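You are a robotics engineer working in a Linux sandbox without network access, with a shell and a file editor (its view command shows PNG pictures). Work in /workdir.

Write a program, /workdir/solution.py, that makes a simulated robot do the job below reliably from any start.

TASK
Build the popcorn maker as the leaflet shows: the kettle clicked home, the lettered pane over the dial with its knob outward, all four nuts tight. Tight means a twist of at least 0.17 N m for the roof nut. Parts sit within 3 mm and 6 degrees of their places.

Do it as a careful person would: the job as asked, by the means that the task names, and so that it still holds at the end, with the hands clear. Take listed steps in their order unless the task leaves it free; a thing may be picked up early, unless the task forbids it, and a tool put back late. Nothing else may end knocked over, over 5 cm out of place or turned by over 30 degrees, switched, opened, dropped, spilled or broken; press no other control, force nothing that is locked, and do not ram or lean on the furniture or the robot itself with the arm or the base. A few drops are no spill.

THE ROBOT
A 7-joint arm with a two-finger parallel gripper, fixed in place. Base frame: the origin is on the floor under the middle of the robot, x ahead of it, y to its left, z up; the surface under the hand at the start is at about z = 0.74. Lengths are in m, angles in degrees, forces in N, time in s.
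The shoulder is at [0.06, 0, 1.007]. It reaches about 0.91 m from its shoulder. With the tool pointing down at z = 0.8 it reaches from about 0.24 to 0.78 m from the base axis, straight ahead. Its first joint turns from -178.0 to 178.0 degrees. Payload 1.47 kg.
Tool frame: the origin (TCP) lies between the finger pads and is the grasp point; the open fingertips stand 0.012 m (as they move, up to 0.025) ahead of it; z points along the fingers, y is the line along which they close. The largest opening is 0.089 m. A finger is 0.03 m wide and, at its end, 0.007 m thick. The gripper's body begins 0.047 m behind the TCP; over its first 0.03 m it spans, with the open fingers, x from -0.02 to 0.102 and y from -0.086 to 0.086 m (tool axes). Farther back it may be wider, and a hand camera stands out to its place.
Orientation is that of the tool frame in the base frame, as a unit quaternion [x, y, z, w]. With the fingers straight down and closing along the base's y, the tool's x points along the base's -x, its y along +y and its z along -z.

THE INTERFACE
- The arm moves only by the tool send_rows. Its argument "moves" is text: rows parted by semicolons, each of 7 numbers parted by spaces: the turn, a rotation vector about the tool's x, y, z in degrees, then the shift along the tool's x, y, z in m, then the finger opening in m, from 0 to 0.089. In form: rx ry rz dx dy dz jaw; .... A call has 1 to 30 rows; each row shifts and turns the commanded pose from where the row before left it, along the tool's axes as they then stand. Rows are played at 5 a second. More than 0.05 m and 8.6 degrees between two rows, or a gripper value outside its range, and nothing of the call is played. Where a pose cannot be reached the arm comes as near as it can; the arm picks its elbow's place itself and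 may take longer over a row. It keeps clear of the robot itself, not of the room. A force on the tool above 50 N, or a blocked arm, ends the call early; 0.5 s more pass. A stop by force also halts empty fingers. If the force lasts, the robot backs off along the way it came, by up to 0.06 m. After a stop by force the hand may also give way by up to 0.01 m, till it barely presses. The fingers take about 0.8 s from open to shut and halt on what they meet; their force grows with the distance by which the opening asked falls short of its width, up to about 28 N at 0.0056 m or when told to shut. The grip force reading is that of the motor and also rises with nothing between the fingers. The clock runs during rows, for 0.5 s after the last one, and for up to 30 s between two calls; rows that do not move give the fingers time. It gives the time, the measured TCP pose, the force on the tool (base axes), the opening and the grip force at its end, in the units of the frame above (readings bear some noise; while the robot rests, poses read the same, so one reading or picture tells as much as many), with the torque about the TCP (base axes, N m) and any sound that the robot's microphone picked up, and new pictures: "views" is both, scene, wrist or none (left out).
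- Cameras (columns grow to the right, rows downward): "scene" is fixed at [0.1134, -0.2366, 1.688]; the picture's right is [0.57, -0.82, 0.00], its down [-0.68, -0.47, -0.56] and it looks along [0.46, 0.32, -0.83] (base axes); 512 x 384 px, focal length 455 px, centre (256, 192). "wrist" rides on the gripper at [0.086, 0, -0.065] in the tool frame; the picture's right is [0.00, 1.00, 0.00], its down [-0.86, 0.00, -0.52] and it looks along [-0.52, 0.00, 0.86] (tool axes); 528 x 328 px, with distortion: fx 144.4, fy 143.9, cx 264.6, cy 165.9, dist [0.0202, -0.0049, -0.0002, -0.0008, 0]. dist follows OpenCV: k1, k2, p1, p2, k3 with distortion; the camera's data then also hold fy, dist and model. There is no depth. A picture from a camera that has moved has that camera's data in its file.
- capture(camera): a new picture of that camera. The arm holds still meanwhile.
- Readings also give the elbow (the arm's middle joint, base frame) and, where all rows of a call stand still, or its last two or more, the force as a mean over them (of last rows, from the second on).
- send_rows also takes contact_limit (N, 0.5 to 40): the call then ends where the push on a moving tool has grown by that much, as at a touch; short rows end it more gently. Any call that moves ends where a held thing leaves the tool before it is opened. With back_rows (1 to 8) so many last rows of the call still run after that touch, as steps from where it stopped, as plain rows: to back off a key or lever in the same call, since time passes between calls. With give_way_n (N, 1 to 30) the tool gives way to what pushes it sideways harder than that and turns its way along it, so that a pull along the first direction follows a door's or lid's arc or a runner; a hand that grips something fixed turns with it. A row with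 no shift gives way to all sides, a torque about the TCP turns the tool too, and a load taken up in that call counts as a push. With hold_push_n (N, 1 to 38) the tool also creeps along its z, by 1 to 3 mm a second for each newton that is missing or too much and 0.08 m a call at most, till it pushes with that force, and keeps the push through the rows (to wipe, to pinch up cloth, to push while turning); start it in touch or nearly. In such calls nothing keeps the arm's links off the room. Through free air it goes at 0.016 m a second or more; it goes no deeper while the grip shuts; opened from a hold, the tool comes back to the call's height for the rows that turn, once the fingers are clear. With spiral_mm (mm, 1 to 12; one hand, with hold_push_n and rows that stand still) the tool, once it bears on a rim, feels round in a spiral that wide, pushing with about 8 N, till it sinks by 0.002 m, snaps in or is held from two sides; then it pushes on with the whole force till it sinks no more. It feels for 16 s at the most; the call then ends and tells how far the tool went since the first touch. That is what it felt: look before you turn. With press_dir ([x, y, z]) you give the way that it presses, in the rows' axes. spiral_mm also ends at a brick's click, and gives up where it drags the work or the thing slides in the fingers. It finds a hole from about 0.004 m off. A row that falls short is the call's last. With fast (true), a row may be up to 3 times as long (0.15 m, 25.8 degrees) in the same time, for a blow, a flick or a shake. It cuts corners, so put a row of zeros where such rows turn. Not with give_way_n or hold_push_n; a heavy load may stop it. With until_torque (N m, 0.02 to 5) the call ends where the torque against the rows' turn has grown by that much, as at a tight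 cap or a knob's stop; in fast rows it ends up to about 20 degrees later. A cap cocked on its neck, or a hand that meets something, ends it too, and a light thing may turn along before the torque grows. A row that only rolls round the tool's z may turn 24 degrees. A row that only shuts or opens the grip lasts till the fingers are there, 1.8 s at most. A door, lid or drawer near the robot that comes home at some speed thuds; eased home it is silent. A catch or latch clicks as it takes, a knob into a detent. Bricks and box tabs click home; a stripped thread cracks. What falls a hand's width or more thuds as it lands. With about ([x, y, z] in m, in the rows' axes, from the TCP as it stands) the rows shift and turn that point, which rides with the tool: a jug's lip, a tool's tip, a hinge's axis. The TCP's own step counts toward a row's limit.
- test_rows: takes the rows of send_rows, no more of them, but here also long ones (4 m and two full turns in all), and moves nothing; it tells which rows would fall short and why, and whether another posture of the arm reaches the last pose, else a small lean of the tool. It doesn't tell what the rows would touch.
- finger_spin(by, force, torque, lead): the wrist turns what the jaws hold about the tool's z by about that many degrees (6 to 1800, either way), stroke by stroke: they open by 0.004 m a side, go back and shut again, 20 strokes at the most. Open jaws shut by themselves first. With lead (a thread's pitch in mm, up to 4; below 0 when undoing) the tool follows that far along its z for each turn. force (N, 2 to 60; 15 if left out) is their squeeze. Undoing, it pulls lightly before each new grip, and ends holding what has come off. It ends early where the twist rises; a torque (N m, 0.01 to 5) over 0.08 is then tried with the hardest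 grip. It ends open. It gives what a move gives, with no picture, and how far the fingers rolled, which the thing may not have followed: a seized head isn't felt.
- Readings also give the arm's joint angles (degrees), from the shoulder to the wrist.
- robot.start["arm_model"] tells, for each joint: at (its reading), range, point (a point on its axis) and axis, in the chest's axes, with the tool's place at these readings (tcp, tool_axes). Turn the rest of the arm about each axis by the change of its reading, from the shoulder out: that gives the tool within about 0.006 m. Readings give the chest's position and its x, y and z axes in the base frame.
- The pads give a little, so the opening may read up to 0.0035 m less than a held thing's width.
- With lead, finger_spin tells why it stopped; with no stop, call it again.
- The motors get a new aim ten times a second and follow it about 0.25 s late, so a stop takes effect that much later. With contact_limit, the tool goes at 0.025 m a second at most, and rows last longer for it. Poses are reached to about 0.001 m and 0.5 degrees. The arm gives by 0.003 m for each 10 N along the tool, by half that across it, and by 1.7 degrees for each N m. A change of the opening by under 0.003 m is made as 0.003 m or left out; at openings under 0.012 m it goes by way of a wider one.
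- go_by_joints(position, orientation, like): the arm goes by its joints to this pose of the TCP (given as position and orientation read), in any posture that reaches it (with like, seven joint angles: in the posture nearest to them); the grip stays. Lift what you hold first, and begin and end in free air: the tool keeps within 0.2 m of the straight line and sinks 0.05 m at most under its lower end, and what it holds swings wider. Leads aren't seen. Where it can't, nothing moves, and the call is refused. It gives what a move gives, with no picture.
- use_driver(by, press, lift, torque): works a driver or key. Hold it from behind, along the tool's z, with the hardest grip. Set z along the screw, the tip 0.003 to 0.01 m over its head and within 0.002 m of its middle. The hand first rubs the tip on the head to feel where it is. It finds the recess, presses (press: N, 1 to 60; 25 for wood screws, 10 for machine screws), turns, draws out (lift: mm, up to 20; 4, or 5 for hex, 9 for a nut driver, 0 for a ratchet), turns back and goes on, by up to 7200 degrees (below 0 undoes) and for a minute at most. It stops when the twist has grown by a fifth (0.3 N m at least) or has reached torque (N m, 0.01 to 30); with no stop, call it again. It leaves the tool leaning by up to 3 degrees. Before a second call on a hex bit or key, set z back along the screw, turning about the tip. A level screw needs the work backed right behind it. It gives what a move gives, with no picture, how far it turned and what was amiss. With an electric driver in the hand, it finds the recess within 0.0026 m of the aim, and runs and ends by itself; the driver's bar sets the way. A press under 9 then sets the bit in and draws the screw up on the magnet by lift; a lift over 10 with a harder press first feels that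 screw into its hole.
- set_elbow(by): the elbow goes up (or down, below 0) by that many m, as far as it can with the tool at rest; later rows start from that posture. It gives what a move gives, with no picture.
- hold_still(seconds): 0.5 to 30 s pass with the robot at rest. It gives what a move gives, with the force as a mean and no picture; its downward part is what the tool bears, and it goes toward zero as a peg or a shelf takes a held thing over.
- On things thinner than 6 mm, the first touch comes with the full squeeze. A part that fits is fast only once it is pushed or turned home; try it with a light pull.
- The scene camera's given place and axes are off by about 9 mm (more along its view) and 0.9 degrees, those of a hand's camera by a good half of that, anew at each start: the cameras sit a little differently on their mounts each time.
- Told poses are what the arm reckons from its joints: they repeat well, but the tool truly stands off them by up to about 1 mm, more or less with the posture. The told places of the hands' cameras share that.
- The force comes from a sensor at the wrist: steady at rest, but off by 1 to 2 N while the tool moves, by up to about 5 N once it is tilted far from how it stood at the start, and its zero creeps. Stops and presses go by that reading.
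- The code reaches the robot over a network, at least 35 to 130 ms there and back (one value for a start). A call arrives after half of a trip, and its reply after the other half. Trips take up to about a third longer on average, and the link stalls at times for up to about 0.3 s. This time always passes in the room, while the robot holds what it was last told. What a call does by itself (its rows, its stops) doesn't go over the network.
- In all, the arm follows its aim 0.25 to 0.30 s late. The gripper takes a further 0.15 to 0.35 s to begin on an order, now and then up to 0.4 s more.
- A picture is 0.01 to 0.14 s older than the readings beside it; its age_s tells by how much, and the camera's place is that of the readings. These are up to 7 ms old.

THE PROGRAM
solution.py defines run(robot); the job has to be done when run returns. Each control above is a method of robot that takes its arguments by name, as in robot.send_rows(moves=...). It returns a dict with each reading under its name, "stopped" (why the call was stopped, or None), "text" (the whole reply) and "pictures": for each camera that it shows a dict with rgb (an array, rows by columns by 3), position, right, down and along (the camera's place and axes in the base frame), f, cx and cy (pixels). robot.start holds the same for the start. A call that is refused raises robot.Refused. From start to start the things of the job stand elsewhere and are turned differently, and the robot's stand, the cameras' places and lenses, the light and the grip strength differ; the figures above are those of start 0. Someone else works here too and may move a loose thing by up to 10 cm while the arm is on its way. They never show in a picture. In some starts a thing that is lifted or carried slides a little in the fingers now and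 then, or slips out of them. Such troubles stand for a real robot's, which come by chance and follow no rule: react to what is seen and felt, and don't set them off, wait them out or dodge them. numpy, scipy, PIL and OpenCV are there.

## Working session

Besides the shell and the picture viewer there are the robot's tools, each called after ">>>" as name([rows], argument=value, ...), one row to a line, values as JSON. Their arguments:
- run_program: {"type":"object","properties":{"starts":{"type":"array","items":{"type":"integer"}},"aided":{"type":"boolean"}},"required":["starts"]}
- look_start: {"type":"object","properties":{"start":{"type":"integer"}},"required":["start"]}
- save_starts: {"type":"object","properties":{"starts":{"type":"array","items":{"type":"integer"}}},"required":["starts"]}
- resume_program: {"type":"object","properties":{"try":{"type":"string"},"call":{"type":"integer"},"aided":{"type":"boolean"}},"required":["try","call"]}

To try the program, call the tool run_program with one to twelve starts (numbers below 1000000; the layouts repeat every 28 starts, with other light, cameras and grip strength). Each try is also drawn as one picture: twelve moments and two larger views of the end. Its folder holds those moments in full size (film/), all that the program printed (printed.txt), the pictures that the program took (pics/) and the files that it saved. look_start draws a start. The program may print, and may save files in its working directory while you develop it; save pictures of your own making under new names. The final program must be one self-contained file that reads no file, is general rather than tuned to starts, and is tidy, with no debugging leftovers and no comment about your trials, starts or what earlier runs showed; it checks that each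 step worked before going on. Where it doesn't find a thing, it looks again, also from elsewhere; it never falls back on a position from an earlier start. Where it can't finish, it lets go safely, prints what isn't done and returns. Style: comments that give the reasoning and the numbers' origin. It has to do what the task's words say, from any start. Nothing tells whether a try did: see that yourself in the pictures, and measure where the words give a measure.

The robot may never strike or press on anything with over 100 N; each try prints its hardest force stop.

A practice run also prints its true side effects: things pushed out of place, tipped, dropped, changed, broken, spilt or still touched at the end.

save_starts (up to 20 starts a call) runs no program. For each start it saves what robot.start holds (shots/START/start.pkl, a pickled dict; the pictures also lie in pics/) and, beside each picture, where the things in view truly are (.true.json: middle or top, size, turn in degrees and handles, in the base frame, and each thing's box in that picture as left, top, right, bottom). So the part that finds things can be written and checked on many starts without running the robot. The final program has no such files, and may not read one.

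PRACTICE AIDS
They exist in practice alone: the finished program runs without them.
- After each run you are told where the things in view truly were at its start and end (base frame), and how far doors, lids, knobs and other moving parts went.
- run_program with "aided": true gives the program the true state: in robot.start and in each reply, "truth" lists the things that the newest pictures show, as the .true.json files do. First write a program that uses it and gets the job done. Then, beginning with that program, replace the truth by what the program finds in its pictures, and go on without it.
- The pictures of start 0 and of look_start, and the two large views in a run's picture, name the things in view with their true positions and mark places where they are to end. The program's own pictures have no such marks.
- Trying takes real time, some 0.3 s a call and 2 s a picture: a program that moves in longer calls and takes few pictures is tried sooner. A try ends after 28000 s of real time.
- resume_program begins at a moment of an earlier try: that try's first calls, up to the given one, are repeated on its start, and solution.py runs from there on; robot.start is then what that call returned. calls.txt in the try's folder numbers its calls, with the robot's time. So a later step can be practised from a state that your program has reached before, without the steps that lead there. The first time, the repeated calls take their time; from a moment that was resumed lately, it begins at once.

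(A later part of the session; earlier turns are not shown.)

```bash
cd /workdir && cat dev/p4_parts.py; cat dev/stage4.py
```

```text
# ---------------------------------------------------------------------------- the parts
# Each part's frame has its origin under its middle, and z up; the base's is on its deck.

TABLE, MAT = 0.740, 0.748
DECK = 0.050        # the deck's height over the mat
ROD = 0.065         # the rods stand this far from the base's middle along both of its axes
ROD_TOP = 0.133     # over the deck
POST_TOP = 0.120


def base_outline(eye):
    return np.vstack([square(0.0823, 0, 16, 1, 0.008),
                      fourfold(shifted(square(0.0102, 0, 3, -1, 0.002), ROD, ROD))])


def catcher_outline(eye):
    return np.vstack([square(0.0502, 0.024, 10, 1, 0.008), ring(0.0201, 0.003, 24)])


def kettle_outline(eye):
    return np.vstack([ring(0.0279, 0.048, 32), ring(0.0248, 0.048, 24),
                      cylinder(0.028, 0, 0.048, eye, 16)])


def lid_outline(eye):
    return np.vstack([ring(0.029, 0.010, 32), cylinder(0.0078, 0.012, 0.023, eye, 16, 0, 2)])


def stirrer_outline(eye):
    edges = [cylinder(0.007, 0.006, 0.032, eye, 12, 0, 5)]
    if eye[2] > 0.040:
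        edges += [ring(0.0068, 0.032, 12), ring(0.003, 0.032, 10, -1)]
    side = 0.001 * np.sign(eye[1])
    for end in (-1, 1):
        edges += [line((0.009 * end, y, z), (0.022 * end, y, z), 4)
                  for y, z in ((-side, 0.008), (side, 0.001))]
    return np.vstack(edges)


def nut_outline(eye):
    """A knurled head on a narrower collar."""
    edges = [cylinder(0.0124, 0.0035, 0.018, eye, 24, 0, 5)]
    if eye[2] > 0.030:
        edges += [ring(0.0124, 0.018, 16), ring(0.003, 0.018, 12, -1)]
    elif eye[2] < -0.010:
        edges += [ring(0.0124, 0.0035, 12), ring(0.003, 0, 8, -1),
                  cylinder(0.009, 0, 0.0035, eye, 16, 0, 1)]
    else:
        edges.append(cylinder(0.009, 0, 0.003, eye, 12, 0, 2))
    return np.vstack(edges)


def post_end(z):
    half, slot, floor = 0.010, 0.0019, 0.0061
    return np.vstack([ring(0.0032, z, 12, -1),
                      fourfold(line((half, -half + 0.001, z), (half, -slot - 0.001, z), 3),
                               line((half, slot + 0.001, z), (half, half - 0.001, z), 3),
                               line((half, -slot, z), (floor, -slot, z), 1),
                               line((floor, -slot, z), (floor, slot, z), 1),
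                               line((floor, slot, z), (half, slot, z), 1))])


def post_outline(eye):
    edges = [post_end(0.124)] if eye[2] > 0.124 else []
    if eye[2] < 0 or np.abs(eye[:2]).max() <= 0.010 and not edges:
        edges.append(post_end(0) * (1, 1, 1, 1, 1, 1, -1))
    for quarter in QUARTERS:
        x, y, _ = quarter.inverse()(eye)
        if x > 0.010:
            edges.append(placed(line((0.01, -0.009, 0), (0.01, 0.009, 0), 6), quarter))
        if (x > 0.010) != (y > 0.010):
            edges.append(placed(line((0.01, 0.01, 0), (0.01, 0.01, 0.124), 14), quarter))
    return np.vstack(edges)


def roof_outline(eye):
    return np.vstack([square(0.0818, 0.0055, 12, 0, 0.008), square(0.0421, 0.0055, 10, 1, 0.003),
                      fourfold(shifted(ring(0.0034, 0.0055, 8), ROD, ROD))])


def band(low, high, eye):
    """The outline of a pane's coloured band; the pane lies in its frame's x-z plane."""
    side = 1.0 if eye[1] > 0 else -1.0
    near, far, end = 0.0019 * side, -0.0019 * side, 0.0516
    edges = [line((-end, far, high), (end, far, high), 16),
             line((-end, near, low if abs(eye[1]) > 0.008 else high),
                  (end, near, low if abs(eye[1]) > 0.008 else high), 16)]
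    for x in (-end, end):
        edges.append(line((x, far, high), (x, near, high), 2))
        if abs(eye[1]) > 0.008:
            edges.append(line((x, near, low), (x, near, high), 4))
    return np.vstack(edges)


RED_BANDS = [(0.1025, 0.1157), (0.0033, 0.0165)]  # from and to what height, on a side pane
LETTERED_BAND = [(0.0853, 0.1163)]
KNOB = np.array([0, 0.010, 0.055])  # the lettered pane's


def pane_outline(eye):
    return band(*RED_BANDS[0], eye)


def hatch_outline(eye):
    return band(*LETTERED_BAND[0], eye)


def sheet_outline(bands, eye):
    """All edges of a pane, however it lies: its own, and those of its bands."""
    face = Pose(R=turn(90 * X)) + 0.0015 * np.sign(eye[1]) * Y
    edges = [shifted(rectangle(0.0585, 0.0595, 0, 8, 8), 0, 0.0595)]
    edges += [shifted(rectangle(0.0516, (high - low) / 2, 0, 12, 3), 0, (low + high) / 2)
              for low, high in bands]
    return placed(np.vstack(edges), face)


def rack_outline(eye):
    return rectangle(0.065, 0.0072, 0.016, 20, 6)


def spread(low, high, step=0.005):
    return np.linspace(low, high, int(np.ceil((high - low) / step)) + 1)


def tube(radius, low, high):
    count = max(1, int(radius / 0.0008))
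    return np.vstack([ring(radius, z, count)[:, :3] for z in spread(low, high)])


def block(half_x, half_y, low, high, step=0.005):
    axes = spread(-half_x, half_x, step), spread(-half_y, half_y, step), spread(low, high, step)
    return np.stack(np.meshgrid(*axes), -1).reshape(-1, 3)


def around(points):
    return np.vstack([quarter(points) for quarter in QUARTERS])


class Grip:
    """A way to hold a part: the tool's pose in the part's frame, and the width it grips."""

    def __init__(self, spot, width, depth, yaw, lean):
        """The pads close on `spot`, with the fingertips `depth` beyond it."""
        axes = hand_axes(yaw, lean)
        self.pads = (tip_length(width) - depth) * Z  # that spot in the tool frame
        self.tool = Pose(spot - axes @ self.pads, axes)
        self.spot, self.width = np.array(spot), width
        self.exact = True  # whether the part stays as it is when the fingers shut


ROUND, SQUARE, FLAT = range(0, 360, 15), range(0, 360, 90), (0, 180)
LEANS = (0, 12, 24, 36)


def grips_on(height, width, depth, yaws, leans=LEANS):
    return [Grip(height * Z, width, depth, yaw, lean) for yaw in yaws for lean in leans]


def grips_across(height, width, depth):
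    """Grips for turning round a part that lies with its x axis level."""
    return (grips_on(height, width, depth, (90, 270), (-90, 90))
            + grips_on(height, width, depth - 0.004, (90, 270), (-115, -65, 65, 115)))


def snatching_grips(nut, ahead):
    """Grips from all sides on a nut however it lies, with the fingertips so far past its middle.

    At most it is 0.03 m across. The fingertips' lower corners stay just off the floor.
    """
    grips, foot = [], Pose(nut.middle()).at_height(nut.points()[:, 2].min())
    for yaw, lean in itertools.product(ROUND, (0, -20, 20, -35, 35, -50, 50)):
        height = max(0.006, 0.002 + 0.015 * np.sin(np.radians(abs(lean))))
        grip = Grip(height * Z + np.sign(lean) * ahead * level(yaw), 0.030, 0, yaw, lean)
        grip.tool = nut.pose.inverse() @ foot @ grip.tool
        grip.spot, grip.exact = nut.sort.middle, False
        grips.append(grip)
    return grips


def righting_grip(y, z, width):
    """Fingers that lean 39 degrees to take a lying part, and 51 the other way to set it down.

    At more than 39 degrees the camera would touch the table.
    """
    return [Grip((0, y, z), width, 0, 270, 51)]


class Sort:
    """What like parts share.

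    outline(eye): their edges. body: points that fill them. grips: for fitting them;
    rough_grips: only for moving them about; righting: for standing up one that lies. yaws: turns that leave them the same in their
    place. symmetry: the period and step in which yaws are tried in pictures. tumbles: the
    tilts at which they also come to rest. stroke: how far they go down into their place.
    slide: the most that they can slide in the fingers and still be held. fringe: further
    points that the hand keeps clear of once they are built in.
    """

    def __init__(self, name, outline, body, grips=(), rough_grips=(), righting=(), yaws=ROUND,
                 symmetry=(1, 1), tumbles=(), stroke=0.0, slide=0.02, fringe=np.zeros((0, 3))):
        self.name, self.outline, self.pieces, self.body = name, outline, body, np.vstack(body)
        self.grips, self.righting = grips, righting
        self.all_grips = [*grips, *rough_grips, *righting]
        self.yaws, self.symmetry, self.tumbles, self.stroke = yaws, symmetry, tumbles, stroke
        self.slide, self.fringe = slide, fringe
        low, high = self.body.min(0), self.body.max(0)
        self.middle, self.radius, self.height = (low + high) / 2, high[0], high[2]


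BASE = Sort("base", base_outline,
            [block(0.082, 0.082, -DECK, 0, 0.012), tube(0.020, 0, 0.028),
             around(tube(0.002, 0, ROD_TOP) + (ROD, ROD, 0))],
            grips_on(0.016, 0.040, 0.008, SQUARE, (0, 12)), symmetry=(90, 3),
            fringe=block(0.005, 0.010, -0.036, -0.016) + (0.087, 0.046, 0))  # the dial
CATCHER = Sort("catcher", catcher_outline,
               [block(0.05, 0.05, 0, 0.003, 0.01), around(block(0.05, 0, 0, 0.024) + 0.0485 * Y)],
               [Grip(quarter((along, 0.0485, 0.016)), 0.003, 0.008, quarter.yaw + yaw, lean)
                for quarter in QUARTERS for along in (-0.015, 0.015)
                for yaw in FLAT for lean in (0, 12)],
               yaws=SQUARE, symmetry=(90, 5), stroke=0.028)
KETTLE = Sort("kettle", kettle_outline, [tube(0.028, 0, 0.048), tube(0.025, 0.02, 0.048)],
              grips_on(0.036, 0.056, 0.008, ROUND, (0, 12)),
              grips_on(0.034, 0.056, 0.006, ROUND, (24, 36, 48)), stroke=0.010)
# Only upright fingers fit into the kettle with the stirrer.
STIRRER = Sort("stirrer", stirrer_outline, [tube(0.007, 0, 0.032), block(0.0225, 0.001, 0, 0.008)],
               grips_on(0.027, 0.014, 0.006, ROUND, [0]),
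               grips_on(0.025, 0.014, 0.004, ROUND, (-12, 12, 24))
               + grips_across(0.027, 0.014, 0.005), righting_grip(0.0042, 0.017, 0.014),
               symmetry=(180, 15), tumbles=[90], stroke=0.026)
LID = Sort("lid", lid_outline,
           [tube(radius, 0.010, 0.010) for radius in (0.013, 0.018, 0.023, 0.029)]
           + [tube(0.024, 0, 0.005), tube(0.008, 0.010, 0.023)],
           grips_on(0.018, 0.016, 0.0055, ROUND, [0]),
           grips_on(0.018, 0.016, 0.003, ROUND, [12]) + grips_on(0.018, 0.016, 0.0005, ROUND, [24]),
           stroke=0.008)
POST = Sort("post", post_outline, [block(0.01, 0.01, 0, 0.124, 0.007)],
            grips_on(0.112, 0.020, 0.010, SQUARE), grips_across(0.062, 0.020, 0.007),
            righting_grip(0.002, 0.098, 0.020),
            yaws=SQUARE, symmetry=(90, 10), tumbles=[90], stroke=ROD_TOP + 0.004)
RACK = Sort("rack", rack_outline, [block(0.065, 0.007, 0, 0.016, 0.007)], symmetry=(180, 4))
PANE_BODY = block(0.0585, 0, 0, 0.119, 0.007)
# Quarter turns of a pane in its own plane, each of which brings another edge to the top.
SPINS = [Pose(0.0595 * Z, turn(angle * Y)) @ Pose(-0.0595 * Z) for angle in SQUARE]
# A deep grip keeps a pane from turning; a hand that leans far has no room for it.
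PANE_GRIPS = (grips_on(0.100, 0.003, 0.014, FLAT, (0, 12, 24))
              + grips_on(0.109, 0.003, 0.010, FLAT, (36, 48)))
# For a pane that has fallen: on an edge, or on a corner, by which it can be turned.
EDGE_GRIPS = [Grip((along, 0, 0.119), 0.003, 0.020, yaw, lean)
              for along in (0, -0.03, 0.03) for lean in (0, -25, 25) for yaw in FLAT]
CORNER_GRIPS = [Grip((0.0585 * end, 0, 0.119), 0.003, 0.034, 90 + 90 * end * way, 45 * way)
                for end in (-1, 1) for way in (-1, 1)]
PANE = Sort("side pane", pane_outline, [PANE_BODY], PANE_GRIPS, yaws=FLAT, stroke=ROD_TOP,
            slide=0.034)
HATCH = Sort("lettered pane", hatch_outline, [PANE_BODY], PANE_GRIPS, yaws=[0], stroke=ROD_TOP,
             slide=0.034)
ROOF = Sort("roof", roof_outline,
            [block(0.082, 0.082, 0, 0.0055, 0.01), tube(0.016, 0.017, 0.017),
             tube(0.010, 0.02, 0.038)],
            grips_on(0.031, 0.020, 0.007, ROUND, [0])
            + grips_on(0.031, 0.020, 0.005, ROUND, (12, 24)),
            yaws=SQUARE, symmetry=(90, 3), stroke=0.013,
            # A hand that comes from above cannot get under the eaves.
            fringe=around(block(0.082, 0, -POST_TOP, 0, 0.01) + 0.082 * Y))
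# A nut on its head is first tipped by 75 degrees; from there it falls onto its side.
TIPPING_GRIP = Grip(0.0102 * Z, 0.025, 0, 270, 155)
NUT = Sort("nut", nut_outline, [tube(0.0125, 0.0035, 0.018), tube(0.009, 0, 0.0035)],
           grips_on(0.012, 0.025, 0.006, ROUND, [0]) + grips_on(0.012, 0.025, 0.003, ROUND, [0]),
           grips_on(0.012, 0.025, 0.003, ROUND, (-20, 20))
           + grips_on(0.014, 0.025, 0.004, ROUND, (-35, 35))
           + grips_across(0.011, 0.025, 0.008) + [TIPPING_GRIP],
           righting_grip(-0.0013, 0.0133, 0.025), tumbles=(44, 90, 180), stroke=0.008)

# The pegs that hold the posts and the stirrer ready, from the middle of the mat.
PEGS = np.vstack([tube(0.0025, 0, 0.020) + (-0.0995, 0.175 + 0.070 * k, 0) for k in range(4)]
                 + [tube(0.0025, 0, 0.009) + (-0.095, -0.165, 0)])

SMALL = (NUT, STIRRER)  # both of brass, and alike from afar
PANES = (PANE, HATCH)
BANDS = {PANE: ("red", RED_BANDS), HATCH: ("cream", LETTERED_BAND)}


class Part:
    def __init__(self, sort, pose):
        self.sort, self.pose, self.built = sort, pose, False
        self.certainty = 0.0  # that it is of this sort
        self.rack = None      # the rack in which it stands, if it is a pane and upright

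    def points(self):
        return self.pose(self.sort.body)

    def middle(self):
        return self.pose(self.sort.middle)

    def astray(self):
        return self.sort in PANES and not (self.built or self.rack)


def staged_drop(job, seat, share):
    arm, sort = job.arm, job.held.sort
    target = within_reach(job.base.pose @ seat @ job.hold.inverse() + (sort.stroke + sort.slide) * Z)
    up, down = [arm.aim] + job.climb(arm.aim), job.climb(target)[::-1] + [target]
    across = [within_reach(job.kept_in(job.above_all(t))) for t in between(up[-1], down[0], 0.045)]
    poses = []
    for t in up[1:] + across[:-1] + down: poses += between(poses[-1] if poses else arm.aim, t, 0.045)
    n = int(share * min(len(poses) - 3, 26)); rows = []; wide = job.grip.width + 0.009
    for i, pose in enumerate(poses[:min(30, n + 4)]):
        m = arm.aim.inverse() @ pose; arm.aim = pose
        rows.append(" ".join(f"{v:.5f}" for v in (*rotvec(m.R), *m.p, 0 if i < n else wide)))
    _DEV['call'] += 1
    arm._read(arm.robot.send_rows(moves="; ".join(rows))); arm._resync(); arm.jaw = wide
    log('DROP', sort.name, n, len(poses), poses[n], arm.stopped, arm.reply.get('heard'))
    arm.loaded = False; arm.grip(0); job.was_dropped = sort.name.split()[-1]
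    raise Failed('staged drop')
_line_up, _let_go = Job.line_up, Job.let_go
def line_up(job, seat):
    key = (job.held.sort, job.wanted(job.held.sort))
    if key in job.drops: staged_drop(job, seat, job.drops.pop(key))
    _line_up(job, seat)
def let_go(job):
    _let_go(job)
    if getattr(job, 'was_dropped', None):
        r = job.arm.robot.capture(camera="scene"); _DEV['call'] += 1
        log('TRUTH', [(t['name'], t['centre'], t.get('tilt')) for t in r.get('truth', []) if job.was_dropped in t['name']])
        job.was_dropped = None
Job.line_up, Job.let_go = line_up, let_go
def run(robot):
    try:
        job = Job(robot); left = job.restore([(sort, list(seats)) for sort, seats in STEPS])
        rng = np.random.default_rng(int(robot.start['pictures']['scene']['rgb'].astype(int).sum()))
        keys = [((CATCHER, KETTLE, STIRRER, LID)[rng.integers(4)], 1), (POST, rng.integers(1, 5)) if rng.random() < .5 else (ROOF, 1),
                [(PANE, 3), (PANE, 2), (PANE, 1), (HATCH, 1)][rng.integers(4)], *[(NUT, k) for k in rng.choice([1, 2, 3, 4], 2, replace=False)]]
        job.drops = {k: rng.random() for k in keys}; log('plan of drops', [(k[0].name, k[1]) for k in keys])
        if job.attempt(job.prepare):
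            job.checkpoint(left)
            while left:
                if not job.attempt(job.build_in, *left[0]):
                    sort = left[0][0]; log('GAVE UP', sort.name); print('GAVE UP', sort.name)
                    job.let_go(); left = [l for l in left if not (l[0] is sort or sort in (CATCHER, KETTLE) and l[0] in (KETTLE, STIRRER, LID))]
                    if sort in (POST, ROOF): break
                left = [(sort, vacant) for sort, vacant in left if vacant]
                job.checkpoint(left)
        job.let_go()
    except Exception: log(_tb.format_exc()); print(_tb.format_exc()[-200:])
```

```bash
cd /workdir && cat dev/p5_find.py
```

```text
# ---------------------------------------------------------------------------- finding

CELL = 0.002  # about one pixel of a picture from the height of the survey


def smear(image, kernel):
    return cv2.filter2D(image.astype(np.float32), -1, kernel.astype(np.float32),
                        borderType=cv2.BORDER_CONSTANT)


def flat_grid(low, high, step):
    xs, ys = (np.arange(a, b + step / 2, step) for a, b in zip(low[:2], high[:2]))
    return np.stack(np.meshgrid(xs, ys, [0.0], indexing="ij"), -1)[:, :, 0]


def beside(site, points):
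    """How far points lie from the maker when it stands at `site`."""
    return np.abs(site.inverse()(points)[..., :2]).max(-1) - BASE.radius


class Survey:
    """Maps of the table from above. Pictures laid on a level agree only on what is at it."""

    def __init__(self, views, low=(0.24, -0.60), high=(0.92, 0.70)):
        self.views, self.field, self.layers = views, flat_grid(low, high, CELL), {}

    def layer(self, name, z):
        z = round(z / 0.004) * 0.004 if name == "edges" else z
        if (name, z) not in self.layers:
            total, count, points = 0, 0.05, self.field + z * Z
            for view in self.views:
                # Projecting every fourth cell is exact enough, and quicker.
                coarse = view.project(cv2.resize(points, None, fx=0.25, fy=0.25))
                pixels = cv2.resize(coarse, points.shape[1::-1])
                rgb = view.sample(pixels, how=cv2.INTER_LINEAR)
                # A steep look is sharper, and less is hidden from it.
                slant = flat_distance(points, view.camera.p) / (view.camera.p[2] - z)
                weight = (view.shows(pixels) / (1 + slant ** 2)).astype(np.float32)
                total += weight * (grain(rgb) if name == "edges" else colour(rgb, name))
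                count += weight
            self.layers[name, z] = total / count
        return self.layers[name, z]

    def share(self, name, z, inner, outer):
        """The share of a colour in a ring round each place."""
        radius = flat_distance(flat_grid((-outer, -outer), (outer, outer), CELL), np.zeros(3))
        kernel = (radius >= inner) & (radius <= outer)
        return smear(self.layer(name, z), kernel / kernel.sum())

    def bar(self, name, z, half):
        """The share of a colour in a rectangle round each place, turned as fits best."""
        grid = flat_grid((-half[0],) * 2, (half[0],) * 2, CELL)
        kernels = [(np.abs(grid @ turn(yaw * Z))[..., :2] <= half).all(-1)
                   for yaw in range(0, 180, 6)]
        return np.max([smear(self.layer(name, z), each / each.sum()) for each in kernels], 0)

    def match(self, edges):
        """How well edges that run about level match when shifted to each place."""
        score, levels = 0, np.round(edges[:, 2] / 0.004)
        for step in np.unique(levels):
            x, y, _, dx, dy, _, _ = edges[levels == step].T
            cells = np.round(np.array([x, y]) / CELL).astype(int)
            size = np.abs(cells).max()
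            kernel = np.zeros((2 * size + 1,) * 2, complex)
            np.add.at(kernel, tuple(cells + size), -(dx + 1j * dy) ** 2 / len(edges))
            seen = self.layer("edges", step * 0.004)
            score += smear(seen.real, kernel.real) + smear(seen.imag, kernel.imag)
        return score

    def best(self, edges, poses):
        return np.max([self.match(placed(edges, pose)) for pose in poses], 0)

    def brass_spots(self, z):
        """For each place, how much a small brass thing stands out there on a level."""
        return (self.share("brass", z + 0.014, 0, 0.008)
                - self.share("brass", z + 0.014, 0.026, 0.032))

    def score(self, sort):
        """For each place, a score up to 1 that a part of this sort is there."""
        def yaws(z, end, step):
            return [upright(z * Z, yaw) for yaw in range(0, end, step)]

        def round_rim(radius, height, tilt):
            # On the mat, on the table, or tipped over one of the mat's edges.
            poses = [Pose(MAT * Z), Pose(TABLE * Z)]
            poses += [Pose((TABLE + 0.006) * Z, turn(tilt * level(way))) for way in SQUARE]
            rim = ring(radius, height, 64)
            rims = [placed(rim, pose + -(pose.R @ Z * height / 2) * (1, 1, 0)) for pose in poses]
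            return (np.max([self.match(edges) for edges in rims], 0)
                    * (1 - self.share("red", MAT + height, 0, 0.03)))

        if sort is BASE:
            return (self.best(base_outline(Z), yaws(MAT + DECK, 90, 5))
                    * self.share("pale", MAT + DECK, 0.03, 0.07))
        if sort is ROOF:
            return (self.best(roof_outline(Z), yaws(MAT - 0.002, 90, 5))
                    * self.share("red", MAT + 0.004, 0.058, 0.078))
        if sort is CATCHER:
            return self.best(catcher_outline(Z), yaws(MAT, 90, 9) + yaws(TABLE, 90, 9))
        if sort is KETTLE:
            return round_rim(0.0265, 0.048, 16)
        if sort is LID:
            return round_rim(0.029, 0.010, 11)
        if sort is POST:  # brass at the top and below it, but not above
            top, below, above = (self.share("brass", MAT + z, 0, 0.008) for z in (0.12, 0.09, 0.17))
            lying = self.bar("brass", MAT + 0.008, (0.064, 0.011))
            lying *= lying == ndimage.maximum_filter(lying, 25)  # only its middle
            return np.maximum(np.minimum(top, 1.3 * below) - 0.3 * above, lying)
        if sort in SMALL:
            return self.brass_spots(TABLE)
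        return self.best(rack_outline(Z), yaws(MAT, 180, 6))

    def candidates(self, sort, count, taken=(), roof=None):
        """The likeliest places for a part, away from one another and from parts `taken`."""
        score, places = self.score(sort), []
        if roof:  # a nut may have fallen onto its flat brim, which is 0.04 m wide
            inward = -beside(roof, self.field)
            score = np.where(inward > 0, self.brass_spots(roof.p[2]) * (inward < 0.04), score)
        for part in taken:
            low, high = part.sort.body.min(0)[:2], part.sort.body.max(0)[:2]
            local = part.pose.inverse()(self.field + part.middle()[2] * Z)[..., :2]
            score[((local > low) & (local < high)).all(-1)
                  & (flat_distance(self.field, part.middle()) < 1.5 * part.sort.radius)] = -1
        for _ in range(count):
            cell = np.unravel_index(np.argmax(score), score.shape)
            places.append(self.field[cell])
            log('   cand', sort.name, self.field[cell][:2], round(float(score[cell]), 2))  #dev
            score[flat_distance(self.field, self.field[cell]) < np.clip(sort.radius, 0.022, 0.04)] = -1
        return places


class Floor:
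    """What things rest on: the table, the mat on it, and in the end the maker's roof."""

    HALF = np.array([0.140, 0.430])  # half the mat's size
    roof = None                      # the pose of the roof's upper face, once it is on

    def __init__(self, survey):
        # The mat lies square to the table, and the table about square to the robot. Its rim has
        # its colour on the inside only; paper may have that colour too, but not that shape.
        margin = self.HALF + 0.012
        out = (np.abs(flat_grid(-margin, margin, CELL)[..., :2]) - self.HALF).max(-1)
        score = smear(survey.layer("mat", MAT), -np.sign(out) * (out > -0.012))
        middle = survey.field[np.unravel_index(score.argmax(), score.shape)] + MAT * Z
        edges = rectangle(*self.HALF, 0, 30, 30)
        self.pose, _ = fit_pose(survey.views, lambda eye: edges, Pose(middle),
                                (0.01, 0.02, 0, 0, 0, 1), reaches=(8, 6, 4, 3, 2))

    def beyond(self, points):
        """How far points lie outside the mat; below 0 on it."""
        return (np.abs(self.pose.inverse()(points)[..., :2]) - self.HALF).max(-1)

    def leeway(self, points):
        """The shift that keeps points in from the table's ends, where a wall may stand."""
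        ys = self.pose.inverse()(points)[:, 1]
        limit = self.HALF[1] + 0.18  # the table is 0.2 m longer than the mat at each end
        return (min(0, limit - ys.max()) + max(0, -limit - ys.min())) * Y

    def outward(self, point):
        """The heading in which the mat's nearest edge faces."""
        local = self.pose.inverse()(point)[:2]
        axis = np.argmax(np.abs(local) - self.HALF)
        return heading_of(self.pose.R[:, axis] * local[axis])

    def height(self, points, margin=0.0):
        return np.where(self.beyond(points) < margin, MAT, TABLE)

    def rest(self, sort, place, axes):
        """A part turned to these axes, its middle over `place`, lowered until it touches."""
        pose = Pose(place - axes @ sort.middle, axes)
        points = pose(sort.body)
        under = self.roof.p[2] if self.roof and beside(self.roof, place) < 0 else self.height(points)
        return pose + (under - points[:, 2]).max() * Z

    def astride(self, sort, place):
        """Whether a part there may tip: its middle is not well over the mat, yet its foot is."""
        return -0.004 < self.beyond(place) < sort.radius + 0.004


def stances(sort, place, floor):
    """The ways in which a part may be turned where it rests."""
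    period, step = sort.symmetry
    standing = [turn(yaw * Z) for yaw in range(0, period, step)]
    ways = list(standing)
    for tilt in sort.tumbles:
        yaws = range(0, 180, 4) if sort is POST else ROUND if tilt < 180 else [0]
        ways += [turn(yaw * Z) @ turn(tilt * X) for yaw in yaws]
    if floor.astride(sort, place) and sort.radius < 0.04:
        hinge = level(floor.outward(place) + 90)
        ways += [turn(tilt * hinge) @ axes for tilt in (8, 13, 18) for axes in standing]
    return ways


def resemblance(views, sort, pose):
    """From 0 to 1. Glints hide the shape of small or lying brass, so its colour counts too."""
    edges = likeness(views, sort.outline, pose)[0]
    if sort is NUT and pose.tilt > 150:  # only the collar tells it from an upright one
        edges = min(edges, 0.15 + likeness(views, lambda eye: ring(0.009, 0, 24), pose)[0])
    if sort in SMALL or sort is POST and pose.tilt > 60:
        return (edges + overlap(views, sort.pieces, pose, "brass")) / 2
    return edges


def by_score(result):
    """Sorts tuples that begin with a score, best first."""
    return -result[0]


def recognise(views, sorts, place, floor, span=0.008):
    """The part, within `span` of a place, that best matches the pictures, and how well."""
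    shifts = flat_grid((-span, -span), (span, span), 0.002).reshape(-1, 3)
    guesses, results = {}, []
    for sort in sorts:
        for axes in stances(sort, place, floor):
            scores = likeness(views, sort.outline, floor.rest(sort, place, axes), shifts)
            pose = floor.rest(sort, place + shifts[scores.argmax()], axes)
            guesses.setdefault((sort, round(pose.tilt)), []).append(
                (resemblance(views, sort, pose), sort, pose))
    # Refine the best few, but no more than two of a kind, so that each stance gets its chance.
    guesses = [guess for kind in guesses.values() for guess in sorted(kind, key=by_score)[:2]]
    for _, sort, pose in sorted(guesses, key=by_score)[:6]:
        steady = abs(wrap(pose.tilt, 90)) < 1
        sigma = (0.002, 0.002, 0, 0, 0, 5) if steady else (0.002, 0.002, 0.002, 4, 4, 5)
        pose, _ = fit_pose(views, sort.outline, pose, sigma, about=Pose(pose(sort.middle)))
        # A free tilt always fits a little better, so it has to earn its place.
        results.append((resemblance(views, sort, pose) - (0 if steady else 0.02), Part(sort, pose)))
    log('   rec', [(p.sort.name[:3], round(float(s), 2), round(p.pose.tilt), round(p.pose.yaw)) for s, p in results])  #dev
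    return min(results, key=by_score)


def colour_at(views, points, name):
    """The share of a colour at some points, over the pictures that show them."""
    total, count = 0, 1e-6
    for view in views:
        pixels = view.project(points)
        total += (colour(view.sample(pixels), name) * view.shows(pixels)).sum()
        count += view.shows(pixels).sum()
    return total / count


def facing(views, pose, point, least):
    """The pictures taken from in front of a face whose normal is the x axis of `pose`."""
    return [view for view in views if unit(view.camera.p - pose(point)) @ pose.R[:, 0] > least]


def toward_dial(views, base):
    """The base's pose with its x axis toward the dial, which has a pale label on the red."""
    label = line((0.082, -0.05, -0.028), (0.082, 0.03, -0.028), 12)[:, :3]
    plain = []
    for quarter in QUARTERS:
        face = base @ quarter
        plain.append(max([colour_at([view], face(label), "red")
                          for view in facing(views, face, label[6], 0.2)
                          if view.shows(view.project(face(label))).mean() > 0.8], default=0.6))
    log('  dial', np.round(plain, 2))  #dev
    # A face that no picture shows counts as the dial's if the other three are plain.
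    order = np.argsort(plain)
    if plain[order[1]] - plain[order[0]] < 0.2:
        raise Failed("the dial was not found")
    return base @ QUARTERS[order[0]]


def pane_in(views, rack):
    """The pane that stands in a rack, or None."""
    results = []
    for sort in PANES:
        # The slot lets a pane lean by some degrees, and slide a little.
        shifts = np.outer(np.arange(-0.004, 0.005, 0.002), rack.R[:, 0])
        poses = [rack @ Pose(R=turn(lean * X)) for lean in np.arange(-6, 7)]
        scores = np.array([likeness(views, sort.outline, pose, shifts) for pose in poses])
        lean, shift = np.unravel_index(scores.argmax(), scores.shape)
        pose = poses[lean] + shifts[shift]
        pose, _ = fit_pose(views, sort.outline, pose, (0.002, 0.0005, 0, 1, 0, 1), about=pose)
        front = [view for side in QUARTERS[1::2]
                 for view in facing(views, pose @ side, 0.109 * Z, 0.25)]
        band = pose(line((-0.04, 0, 0.110), (0.04, 0, 0.110), 12)[:, :3])
        red = colour_at(front, band, "red")
        # A side pane has a red band. The lettered one has a red knob, along its y axis.
        knob = [colour_at(views, (pose @ side)([KNOB]), "red") for side in QUARTERS[::2]]
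        marked = red if sort is PANE else (1 - red) * min(1, 2 * max(knob))
        results.append((likeness(views, sort.outline, pose)[0] * marked,
                        Part(sort, pose @ QUARTERS[2 * np.argmax(knob)])))
    score, pane = min(results, key=by_score)
    log('   pane', pane.pose, [round(float(r[0]), 2) for r in results], np.round(knob, 2))  #dev
    return pane if score > 0.3 else None


def patches(part, name):
    """The corners of a known part's flat patches of red or of cream."""
    sort, boxes = part.sort, []
    if sort in PANES and (name == BANDS[sort][0] or sort is HATCH):  # its letters are red
        boxes = [corners([(-0.053, -0.003, low - 0.002), (0.053, 0.003, high + 0.002)])
                 for low, high in BANDS[sort][1]]
    elif sort is BASE and name == "red":
        boxes = [quarter(corners([(0.07, -0.084, -DECK), (0.085, 0.084, 0)])) for quarter in QUARTERS]
    elif sort is BASE:
        boxes = [corners([(-0.084, -0.084, -0.004), (0.084, 0.084, 0)])]
    elif sort is ROOF:
        boxes = [corners([(-0.085, -0.085, 0), (0.085, 0.085, 0.012)])]
    return [part.pose(box) for box in boxes]


def band_poses(views, sort, low, high, hidden):
    """Poses of a pane, best first, at which its bands cover their colour between two corners.

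    Random poses are hung on spots that have the colour in all pictures, and the best of them
    are shaken, ever more gently. Also gives the function that rates such poses.
    """
    name, bands = BANDS[sort]
    rng, maps = np.random.default_rng(0), []
    for view in views:
        free = view.free.copy()
        for patch in hidden:
            view.hide(patch, free)
        maps.append(np.dstack([colour(view.rgb, name) * free, free]).astype(np.float32))

    def tint(points):
        seen = sum(view.sample(view.project(points), image, cv2.INTER_LINEAR)
                   for view, image in zip(views, maps))
        return seen[..., 0] / (seen[..., 1] + 0.7)  # what few pictures show counts for less

    middle = np.mean(bands[0]) * Z
    inside, margin = ([(x, 0, z) for x in np.linspace(inset - 0.0516, 0.0516 - inset, 6)
                       for a, b in bands for z in (a + inset, b - inset)]
                      for inset in (0.003, -0.005))

    def rate(places, axes):
        seen = tint(places[:, None] + (inside + margin - middle) @ axes.transpose(0, 2, 1))
        return seen[:, :len(inside)].mean(1) - 0.7 * seen[:, len(inside):].mean(1)

    spots = rng.uniform(low, high, (700, 700, 3))
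    spots = spots.reshape(-1, 3)[np.argsort(-tint(spots).ravel())[:800]]
    axes = Rotation.from_quat(rng.normal(size=(20000, 4))).as_matrix()
    places = rng.choice(spots, 20000) + axes[:, :, 0] * rng.uniform(-0.04, 0.04, (20000, 1))
    best = np.argsort(-rate(places, axes))[:60]
    for size in np.geomspace(1, 0.04, 14):
        # A band fixes all but the roll about its own length, so that is shaken most.
        shakes = rng.normal(size=(60, 60, 6)) * size * (0.012, 0.006, 0.006, 50, 8, 8)
        shakes[:, 0] = 0
        places = np.vstack(places[best, None] + shakes[..., :3] @ axes[best].transpose(0, 2, 1))
        turns = Rotation.from_rotvec(np.vstack(shakes[..., 3:]), degrees=True).as_matrix()
        axes = np.repeat(axes[best], 60, 0) @ turns
        scores = rate(places, axes)
        best = scores.reshape(60, 60).argmax(1) + 60 * np.arange(60)
    # One band alone does not tell to which side of it the pane lies.
    poses = [Pose(places[each], axes[each] @ turn(flip * X)) @ Pose(-middle)
             for each in best[np.argsort(-scores[best])] for flip in (0, 180)]
    return poses, lambda pose: max(0, rate(pose(middle)[None], pose.R[None])[0])


def stray_pane(views, sort, low, high, hidden):
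    """The best match, and its score, for a pane that lies anyhow between two corners."""
    poses, cover = band_poses(views, sort, low, high, hidden)
    outline, results, tried = functools.partial(sheet_outline, BANDS[sort][1]), [], []
    for pose in poses:
        middle = pose(sort.middle)
        if (len(tried) == 10 or pose(sort.body)[:, 2].min() < TABLE - 0.015
                or any(np.linalg.norm(middle - other) < 0.012 for other in tried)):
            continue
        tried.append(middle)
        for reaches in ((5, 4, 3, 2), (2, 1.5, 1.2)):
            shifts = np.outer(np.arange(-0.012, 0.0121, 0.001), pose.R[:, 0])
            pose = pose + shifts[likeness(views, outline, pose, shifts).argmax()]
            pose, _ = fit_pose(views, outline, pose, (0.003, 0.003, 0.003, 5, 5, 5), reaches,
                               about=Pose(middle))
        knob = [colour_at(views, (pose @ side)([KNOB]), "red") for side in QUARTERS[::2]]
        score = np.sqrt(cover(pose) * max(0, likeness(views, outline, pose)[0]))
        if sort is HATCH:
            score *= min(1, 0.6 + max(knob))
        elif pose.tilt > 90:  # its two ends are alike
            pose = pose @ SPINS[2]
        results.append((score, Part(sort, pose @ QUARTERS[2 * np.argmax(knob)])))
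    log('   stray', sort.name, [round(float(r[0]), 2) for r in sorted(results, key=by_score)])  #dev
    return min(results, key=by_score, default=(0, None))


def leaflet_points(survey, floor):
    """Points on the leaflet, which stands behind the mat, 0.26 m high and leaning back."""
    xs, ys = survey.field[:, 0, 0], survey.field[0, :, 1]
    behind = xs > floor.pose.p[0] + floor.HALF[0] + 0.008
    paper = survey.layer("pale", TABLE)[behind] > 0.5
    feet = np.where(paper[:40].mean(0) > 0.35, xs[behind][paper.argmax(0)], np.nan)
    if np.isnan(feet).all():
        return np.zeros((0, 3))
    foot = np.nanmedian(feet)
    ys = ys[ndimage.uniform_filter1d((np.abs(feet - foot) < 0.015) * 1.0, 21) > 0.5]
    if len(ys) == 0:
        return np.zeros((0, 3))
    log('  leaflet', foot, ys.min(), ys.max())  #dev
    return np.array([(foot + 0.5 * z, y, TABLE + z) for z in spread(0, 0.26, 0.01)
                     for y in spread(ys.min() - 0.01, ys.max() + 0.01, 0.01)])
```

```bash
cd /workdir && cat tmp/m1.py; echo ------; cat tmp/m4.py; echo -----; cat dev/data.py; echo ----; cat dev/ed.py; grep -n "leant" runs/049_start241/log.txt | cut -c1-300; grep -n "  base <" runs/049_start241/log.txt | tail -2
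```

```text
import sys; sys.path.insert(0,'/workdir/dev')
from data import *
import sol,pickle,glob,time,types
L=[]; sol.log=lambda *a:L.append(a)
def mock(run,k):
    d=pickle.load(open(glob.glob(f'/workdir/runs/{run}/ck_{k:02d}_*')[0],'rb'))
    s=Job.__new__(Job); s.arm=None; s.held=None; s.misses=[]; s.floor=Floor.__new__(Floor); s.floor.pose=Pose(*d['floor']); s.pegs=s.floor.pose(PEGS); s.leaflet=d['leaflet'][d['leaflet'][:,0]>.7]
    s.parts=[Part(sol._SORTS[n],Pose(*p)) for n,p,_,_ in d['parts']]
    for part,(_,_,b,r) in zip(s.parts,d['parts']):
        part.built=b
        if r is not None: part.rack=s.parts[r]
    s.base=s.parts[0]
    class Done(Exception): pass
    def mk(n):
        def f(*a): raise Done(n)
        f.__name__=n; return f
    for n in('pick','scoop','alight'): setattr(s,n,mk(n))
    s.Done=Done; return s
def trial(s,name,pane,pose):
    pane.pose=pose; pane.rack=None; t0=time.time(); L.clear()
    try: r=(s.retrieve(pane) if pane.sort in PANES else s.shift(pane,s.base.pose))
    except s.Done as e: r=str(e)
    print(name,r,f'{time.time()-t0:.1f}s',[l[1:] for l in L if l[0] in('retrieve','shove','plan')])
def centred(c,R): return Pose(c,R)@Pose(-PANE.middle)
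if __name__=='__main__':
  for k in (10,11):
    s=mock(sys.argv[1],k); B=s.base.pose.p; loose=[p for p in s.parts if p.sort in PANES and not p.built]; pane=max(loose,key=lambda p:p.pose.p[0]); rack=pane.rack
    print(s.base.pose,[ (p.sort.name[:3],p.pose.p[:2]) for p in s.parts if not p.built and p.sort in(NUT,*PANES)])
    y=B[1]-.082
    trial(s,'flat square',pane,centred((B[0]+.01,y-.075,MAT+.0015),turn(90*X)))
    trial(s,'flat 30',pane,centred((B[0]+.02,y-.086,MAT+.0015),turn(30*Z)@turn(90*X)))
    trial(s,'lean 27',pane,centred((B[0]+.03,y-.048,MAT+.028),turn(-63*X)))
    trial(s,'lean 27 side',pane,centred((B[0]+.03,y-.048,MAT+.028),turn(-63*X)@turn(90*Y)))
    trial(s,'lean 60',pane,centred((B[0],y-.025,MAT+.052),turn(-30*X)))
    trial(s,'on racks',pane,centred((rack.pose.p[0]+(-.0 if k==8 else .065),rack.pose.p[1]+.03,MAT+.0175),turn(90*Z)@turn(90*X)))
    trial(s,'parked turned',pane,rack.pose@COCKED@SPINS[1])
    trial(s,'overhang',pane,centred((s.floor.pose.p[0]-.11,y-.02-.1,MAT+.0015),turn(90*X)))
    trial(s,'table',pane,centred((s.floor.pose.p[0]-.23,y-.1,TABLE+.0015),turn(20*Z)@turn(90*X)))
    for yy in (-.15,-.17,-.19):
      for o in (.003,.007): trial(s,f'tipped {yy} {o}',pane,s.floor.pose@Pose((.14,yy,0),turn(np.degrees(np.arcsin(.008/(.0595+o)))*Y))@centred((o,0,.0015),turn(90*Z)@turn(90*X)))
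    trial(s,'035',pane,Pose((.6518,-.1886,.7506),turn(-23.2*Z)@turn(84.3*X)))
    for i in range(8):
        r=np.random.default_rng(i); a=r.uniform(0,90); h=.059*(abs(np.cos(np.radians(a)))+abs(np.sin(np.radians(a))))
        trial(s,f'rand {a:.0f}',pane,centred((r.uniform(.6,.7),r.uniform(-.315+h,y-h-.005),MAT+.0015),turn(a*Z)@turn(90*X)))
------
exec(open('/workdir/tmp/m1.py').read().split("if __name__")[0])
s=mock('044_start225',10)
d='/workdir/runs/044_start225'; fs=sorted(glob.glob(d+'/pics/*wrist.png')); meta=[json.loads(l) for l in open(d+'/pics.txt')]; V=[]
for f,m in zip(fs,meta):
    p=json.load(open(f[:-4]+'.json')); p['rgb']=cv2.imread(f)[...,::-1]; v=View(p,np.array(m['tcp']),m['gap'],np.array(m['mount'])); v.number=m['n']; V.append(v)
pane=[p for p in s.parts if p.astray()][0]
for views in (V[:5],V[5:]):
    s.spot(pane,views,(.2,.2)); print(pane.middle(),pane.pose.R[2], np.degrees(np.arcsin(pane.pose.R[2,0])))
    others=s.neighbours(pane)
    for spin in SPINS:
        frame=pane.pose@spin
        if frame(0.119*Z)[0]>.73: continue
        print('edge',frame(.119*Z))
        for grip in EDGE_GRIPS:
            for cost,gap,path,pitch in scoops(frame,grip):
                hs=[(t(hand_points(gap))[:,2]-s.floor.height(t(hand_points(gap)),.002)).min() for t in path[:2]]
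                c=s.path_cost(path[:2]+path[2::2],gap,others)
                if min(hs)>-.003 and grip.spot[0]==0 and abs(grip.tool.R[2,0])<.1: print(pitch,round(gap,4),np.round(np.array(hs)*1e3,1),c,[reachable(t) for t in path[::3]],path[0],round(s.stand_for(pane,spin@grip.tool)[0],1))
s.spot(pane,V[:5],(.2,.2))
frame=[pane.pose@sp for sp in SPINS if (pane.pose@sp)(.119*Z)[0]<.73][0]
for grip in EDGE_GRIPS:
    for cost,gap,path,pitch in scoops(frame,grip):
        if pitch==35 and gap<.017 and abs(grip.tool.R[2,0])<.1: print(grip.spot,path[0],[(round(wrist_state(t)[1]),round(wrist_state(t)[2]),round(wrist_state(t+.03*Z)[1]),round(wrist_state(t+.03*Z)[2]),round(clearance(t,gap,others)*1e3)) for t in path[:2]+path[2::2]])
-----
import sys,glob,json,os; sys.path.insert(0,'/workdir/dev')
from sol import *
from sol import _DEV
_DEV['on']=False
def load(d,which=None):
    d=glob.glob(f'/workdir/runs/{d}*')[0] if not d.startswith('/') else d
    fs=[f for f in sorted(glob.glob(d+'/pics/*wrist.png'),key=lambda f:int(f.split('/')[-1].split('_')[0])) if not f.endswith('/000_wrist.png')]; meta=[json.loads(l) for l in open(d+'/pics.txt')]
    out=[]
    for k,(f,m) in enumerate(zip(fs,meta)):
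        if which is not None and k+1 not in which: continue
        p=json.load(open(f[:-4]+'.json')); p['rgb']=cv2.imread(f)[...,::-1]
        v=View(p,np.array(m['tcp']),m['gap'],np.array(m['mount'])); v.number=m['n']; v.meta=m; out.append(v)
    return out
def truth(start):
    seen=[]
    for c in ['scene','wrist']:
        for t in json.load(open(f'/workdir/shots/{start%28}/pics/000_{c}.true.json'))['things']:
            if not any(s['name']==t['name'] and s['centre']==t['centre'] for s in seen): seen.append(t)
    return seen
def true_base(start):
    t=[t for t in truth(start) if 'base' in t['name']][0]; p=upright([*t['centre'][:2],.798],t['yaw']-90); return p+-0.004*p.R[:,0]
def fix_mount(views,base):
    m=np.zeros(6)
    for n,re in((64,(10,8,6,4,3)),(None,(2,1.5,1.2))):
        E=placed(base_outline(None)[:n],base)
        x,q=fit_edges(lambda x,f:[(v.mount_at(m+x),E) for v in views],[.01,.01,.01,1,1,1],re); m=m+x
    for v in views: v.mount_at(m)
    return m,q
def montage(n=6,f='/workdir/tmp/a.png'):
    ims=_DEV.pop('ims'); n=min(n,len(ims))
    while len(ims)%n: ims.append(np.zeros_like(ims[0]))
    cv2.imwrite(f,np.vstack([np.hstack(ims[i:i+n]) for i in range(0,len(ims),n)]))
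S17=[112,114,116,117,118,119,121,123,125,128,132,138]
----
def edit(f,*pairs):
    f='/workdir/dev/'+f; s=open(f).read()
    for a,b in pairs:
        assert a in s,(f,a)
        s=s.replace(a,b)
    open(f,'w').write(s)
def span(f,a,b,new):
    f='/workdir/dev/'+f; s=open(f).read(); i=s.index(a); j=s.index(b,i) if b else len(s)
    open(f,'w').write(s[:i]+new+s[j:])
771:[1685s c866 p195]   rows 14 {'contact_limit': 2} off [ 1.1 -0.2  1.8] <0.6981 -0.1937 0.8195 yaw 30.2 tilt 121.2> gap 0.0183 F [ 0.9 -1.6  2. ] | None | ft_torque: [0.4, 0.04, -0.11] / the wrist leant on something, up to 5 N
773:[1687s c867 p195]   rows 5 {'contact_limit': 5} off [2.8 4.3 2.1] <0.6999 -0.2092 0.8199 yaw 30.7 tilt 121.4> gap 0.0183 F [ 0.7 -1.1  1.8] | None | ft_torque: [0.4, 0.07, -0.11] / the wrist leant on something, up to 11 N
774:[1688s c868 p195]   rows 2 {'contact_limit': 5} off [ 2.   3.2 -0.1] <0.7045 -0.2121 0.8211 yaw 30.7 tilt 121.4> gap 0.0183 F [ 0.5 -1.1  1.9] | None | ft_torque: [0.4, 0.06, -0.11] / the wrist leant on something, up to 10 N
775:[1689s c869 p195]   rows 2 {'contact_limit': 5} off [1.7 2.1 1.5] <0.7095 -0.2136 0.8271 yaw 30.4 tilt 121.3> gap 0.0183 F [ 0.6 -0.9  2.1] | None | ft_torque: [0.39, 0.08, -0.13] / the wrist leant on something, up to 12 N
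776:[1690s c870 p195]   rows 2 {'contact_limit': 5} off [ 0.8 -0.6  0.7] <0.7139 -0.2172 0.8306 yaw 30.4 tilt 121.2> gap 0.0183 F [ 1.1 -1.3  1.7] | None | ft_torque: [0.34, 0.06, -0.13] / the wrist leant on something, up to 9 N
1292:[3378s c1551 p340]   base <0.5554 0.0488 0.7980 yaw -100.5 tilt 0.0> q 0.8600 [0.2 0.2 0. ] 0.2200
1371:[3758s c1661 p368]   base <0.5551 0.0475 0.7980 yaw -100.5 tilt 0.0> q 0.7600 [-0.3 -1.3  0. ] 0.0700
```

```bash
cd /workdir && grep -l "leant\|leaned" runs/*/log.txt | head -20; grep -h "leant" runs/*/log.txt | cut -c1-60,60-260 | grep -o "<0[^>]*>.*leant.*" | sed 's/gap.*|//' | head -20; sed -n 755,800p runs/049_start241/log.txt | cut -c1-230
```

```text
runs/049_start241/log.txt
<0.6981 -0.1937 0.8195 yaw 30.2 tilt 121.2>  ft_torque: [0.4, 0.04, -0.11] / the wrist leant on something, up to 5 N
<0.6999 -0.2092 0.8199 yaw 30.7 tilt 121.4>  ft_torque: [0.4, 0.07, -0.11] / the wrist leant on something, up to 11 N
<0.7045 -0.2121 0.8211 yaw 30.7 tilt 121.4>  ft_torque: [0.4, 0.06, -0.11] / the wrist leant on something, up to 10 N
<0.7095 -0.2136 0.8271 yaw 30.4 tilt 121.3>  ft_torque: [0.39, 0.08, -0.13] / the wrist leant on something, up to 12 N
<0.7139 -0.2172 0.8306 yaw 30.4 tilt 121.2>  ft_torque: [0.34, 0.06, -0.13] / the wrist leant on something, up to 9 N
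[1619s c837 p190]   gauge 0.1000 -0.0900
[1627s c844 p190]   settle 3 [-0.55  0.17  0.  ]
[1630s c845 p190]   entered 0.0000 0.0000
[1630s c845 p190]   above 112.0000 side [-0.5 -0. ]
[1636s c846 p190]   rows 29 {'contact_limit': 5} off [0.9 0.3 3.2] <0.5670 0.1140 0.9097 yaw -11.0 tilt 179.8> gap 0.0027 F [-0.4 -0.4  0.6] | stopped in row 29: the force on the tool changed by as much as was asked; the commanded
[1636s c846 p190]   home 0.4000 side [0.6 0.4]
[1638s c847 p190]   grip 0.0090 -> 0.0081 0.1000 [-0.2  0.   0.2]
[1642s c850 p190]   grip 0 -> 0.0000 23.1000 [-0.2  0.  -0.1]
[1645s c852 p190]   rows 9 {'contact_limit': 2} off [ 0.3 -0.2  4.8] <0.5669 0.1103 0.9410 yaw -10.9 tilt 179.7> gap 0.0000 F [-0.6  0.1  0.7] | stopped in row 9: the force on the tool changed by as much as was asked; the commande
[1645s c852 p190]   touch -0.2000
[1646s c853 p190]   sag -0.0600
[1646s c853 p190] === done 9 side pane
[1667s c864 p195]    stray side pane [0.65, 0.65, 0.65, 0.52, 0.37, 0.37, 0.37, 0.32, 0.31, 0.27]
[1667s c864 p195] spot side pane (array([ 0.6923, -0.2799,  0.8073]), <0.6920 -0.2204 0.8070 yaw 179.9 tilt 89.7>) 0.6500
[1667s c864 p195] plan side pane <0.6920 -0.2204 0.8070 yaw 179.9 tilt 89.7> inf None
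[1667s c864 p195] retrieve 6.0300 ('scoop', <0.6908 -0.2163 0.8084 yaw 36.3 tilt 108.7>, array([0.   , 0.   , 0.119]), (np.float64(0.018459553513993032),))
[1685s c866 p195]   rows 14 {'contact_limit': 2} off [ 1.1 -0.2  1.8] <0.6981 -0.1937 0.8195 yaw 30.2 tilt 121.2> gap 0.0183 F [ 0.9 -1.6  2. ] | None | ft_torque: [0.4, 0.04, -0.11] / the wrist leant on something, up to 5 N
[1685s c866 p195]   alight 0.8000
[1687s c867 p195]   rows 5 {'contact_limit': 5} off [2.8 4.3 2.1] <0.6999 -0.2092 0.8199 yaw 30.7 tilt 121.4> gap 0.0183 F [ 0.7 -1.1  1.8] | None | ft_torque: [0.4, 0.07, -0.11] / the wrist leant on something, up to 11 N
[1688s c868 p195]   rows 2 {'contact_limit': 5} off [ 2.   3.2 -0.1] <0.7045 -0.2121 0.8211 yaw 30.7 tilt 121.4> gap 0.0183 F [ 0.5 -1.1  1.9] | None | ft_torque: [0.4, 0.06, -0.11] / the wrist leant on something, up to 10 N
[1689s c869 p195]   rows 2 {'contact_limit': 5} off [1.7 2.1 1.5] <0.7095 -0.2136 0.8271 yaw 30.4 tilt 121.3> gap 0.0183 F [ 0.6 -0.9  2.1] | None | ft_torque: [0.39, 0.08, -0.13] / the wrist leant on something, up to 12 N
[1690s c870 p195]   rows 2 {'contact_limit': 5} off [ 0.8 -0.6  0.7] <0.7139 -0.2172 0.8306 yaw 30.4 tilt 121.2> gap 0.0183 F [ 1.1 -1.3  1.7] | None | ft_torque: [0.34, 0.06, -0.13] / the wrist leant on something, up to 9 N
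[1697s c876 p196]   grip 0 -> 0.0039 26.3000 [ 1.9 -1.6  4.9]
[1700s c877 p196] park <0.5982 -0.2691 0.7567 yaw -89.8 tilt 8.6> <0.5983 -0.2856 0.8787 yaw -89.8 tilt 163.6>
[1709s c879 p196]   rows 28 {'contact_limit': 2} off [-0.3 -2.  33.8] <0.6028 -0.2876 0.9085 yaw -89.5 tilt 163.6> gap 0.0027 F [ 0.6 -1.   0.7] | stopped in row 13: the force on the tool changed by as much as was asked; the comma
[1712s c882 p196]   settle 1 [0.24 0.13 0.  ]
[1714s c883 p196]   rows 12 {'contact_limit': 2} off [ 0.1 -1.7  6.7] <0.5986 -0.2912 0.9077 yaw -90.0 tilt 163.6> gap 0.0027 F [ 0.3 -0.9  1.1] | stopped in row 8: the force on the tool changed by as much as was asked; the comman
[1717s c886 p196]   settle 1 [-0.08  0.05  0.  ]
[1719s c887 p196]   rows 12 {'contact_limit': 2} off [-0.2 -1.3  6.9] <0.5980 -0.2919 0.9076 yaw -89.5 tilt 163.5> gap 0.0027 F [ 0.3 -0.9  0.9] | stopped in row 8: the force on the tool changed by as much as was asked; the comman
[1724s c892 p196]   settle 3 [-0.69  0.09 -0.  ]
[1726s c893 p196]   rows 12 {'contact_limit': 2} off [ 0.5 -1.7  7.4] <0.5984 -0.2894 0.9077 yaw -90.1 tilt 163.2> gap 0.0027 F [ 0.4 -0.9  0.6] | stopped in row 7: the force on the tool changed by as much as was asked; the comman
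[1728s c896 p196]   settle 1 [ 0.32 -0.1   0.  ]
[1730s c897 p196]   rows 12 {'contact_limit': 2} off [ 0.3 -1.   7.1] <0.6003 -0.2902 0.9081 yaw -89.5 tilt 163.7> gap 0.0027 F [ 0.3 -1.2  0.5] | stopped in row 8: the force on the tool changed by as much as was asked; the comman
[1734s c901 p196]   settle 2 [ 0.17 -0.29  0.  ]
[1737s c902 p196]   rows 12 {'contact_limit': 2} off [ 0.5 -0.9  5.8] <0.5981 -0.2903 0.9074 yaw -90.0 tilt 163.3> gap 0.0027 F [ 0.  -1.1  0.8] | stopped in row 10: the force on the tool changed by as much as was asked; the comma
[1741s c907 p196]   settle 3 [ 0.34 -0.43 -0.  ]
[1743s c908 p196]   rows 12 {'contact_limit': 2} off [-0.  -1.4  7. ] <0.5993 -0.2912 0.9071 yaw -89.4 tilt 163.2> gap 0.0027 F [ 0.  -1.1  0.6] | stopped in row 8: the force on the tool changed by as much as was asked; the comman
[1748s c913 p196]   settle 3 [-0.29  0.41  0.  ]
[1750s c914 p196]   rows 12 {'contact_limit': 2} off [ 0.  -0.7  7.5] <0.5975 -0.2880 0.9079 yaw -90.1 tilt 163.3> gap 0.0027 F [ 0.1 -0.8  0.6] | stopped in row 7: the force on the tool changed by as much as was asked; the comman
[1754s c919 p196]   settle 3 [ 0.18 -0.23  0.  ]
[1756s c920 p196]   rows 12 {'contact_limit': 2} off [-0.1 -1.3  7. ] <0.5977 -0.2911 0.9071 yaw -89.6 tilt 163.2> gap 0.0027 F [ 0.2 -1.1  0.6] | stopped in row 7: the force on the tool changed by as much as was asked; the comman
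[1761s c925 p196]   settle 3 [ 0.22 -0.54  0.  ]
[1763s c926 p196]   rows 12 {'contact_limit': 2} off [-0.3 -0.9  7. ] <0.5992 -0.2889 0.9075 yaw -90.1 tilt 163.1> gap 0.0027 F [ 0.3 -1.1  0.5] | stopped in row 8: the force on the tool changed by as much as was asked; the comman
[1766s c929 p196]   settle 1 [-0.16 -0.27  0.  ]
[1768s c930 p196]   rows 12 {'contact_limit': 2} off [ 0.  -1.6  6.1] <0.5979 -0.2933 0.9068 yaw -89.6 tilt 163.5> gap 0.0027 F [ 0.1 -1.1  0.6] | stopped in row 8: the force on the tool changed by as much as was asked; the comman
[1772s c935 p196]   settle 3 [-0.47  0.19 -0.  ]
```

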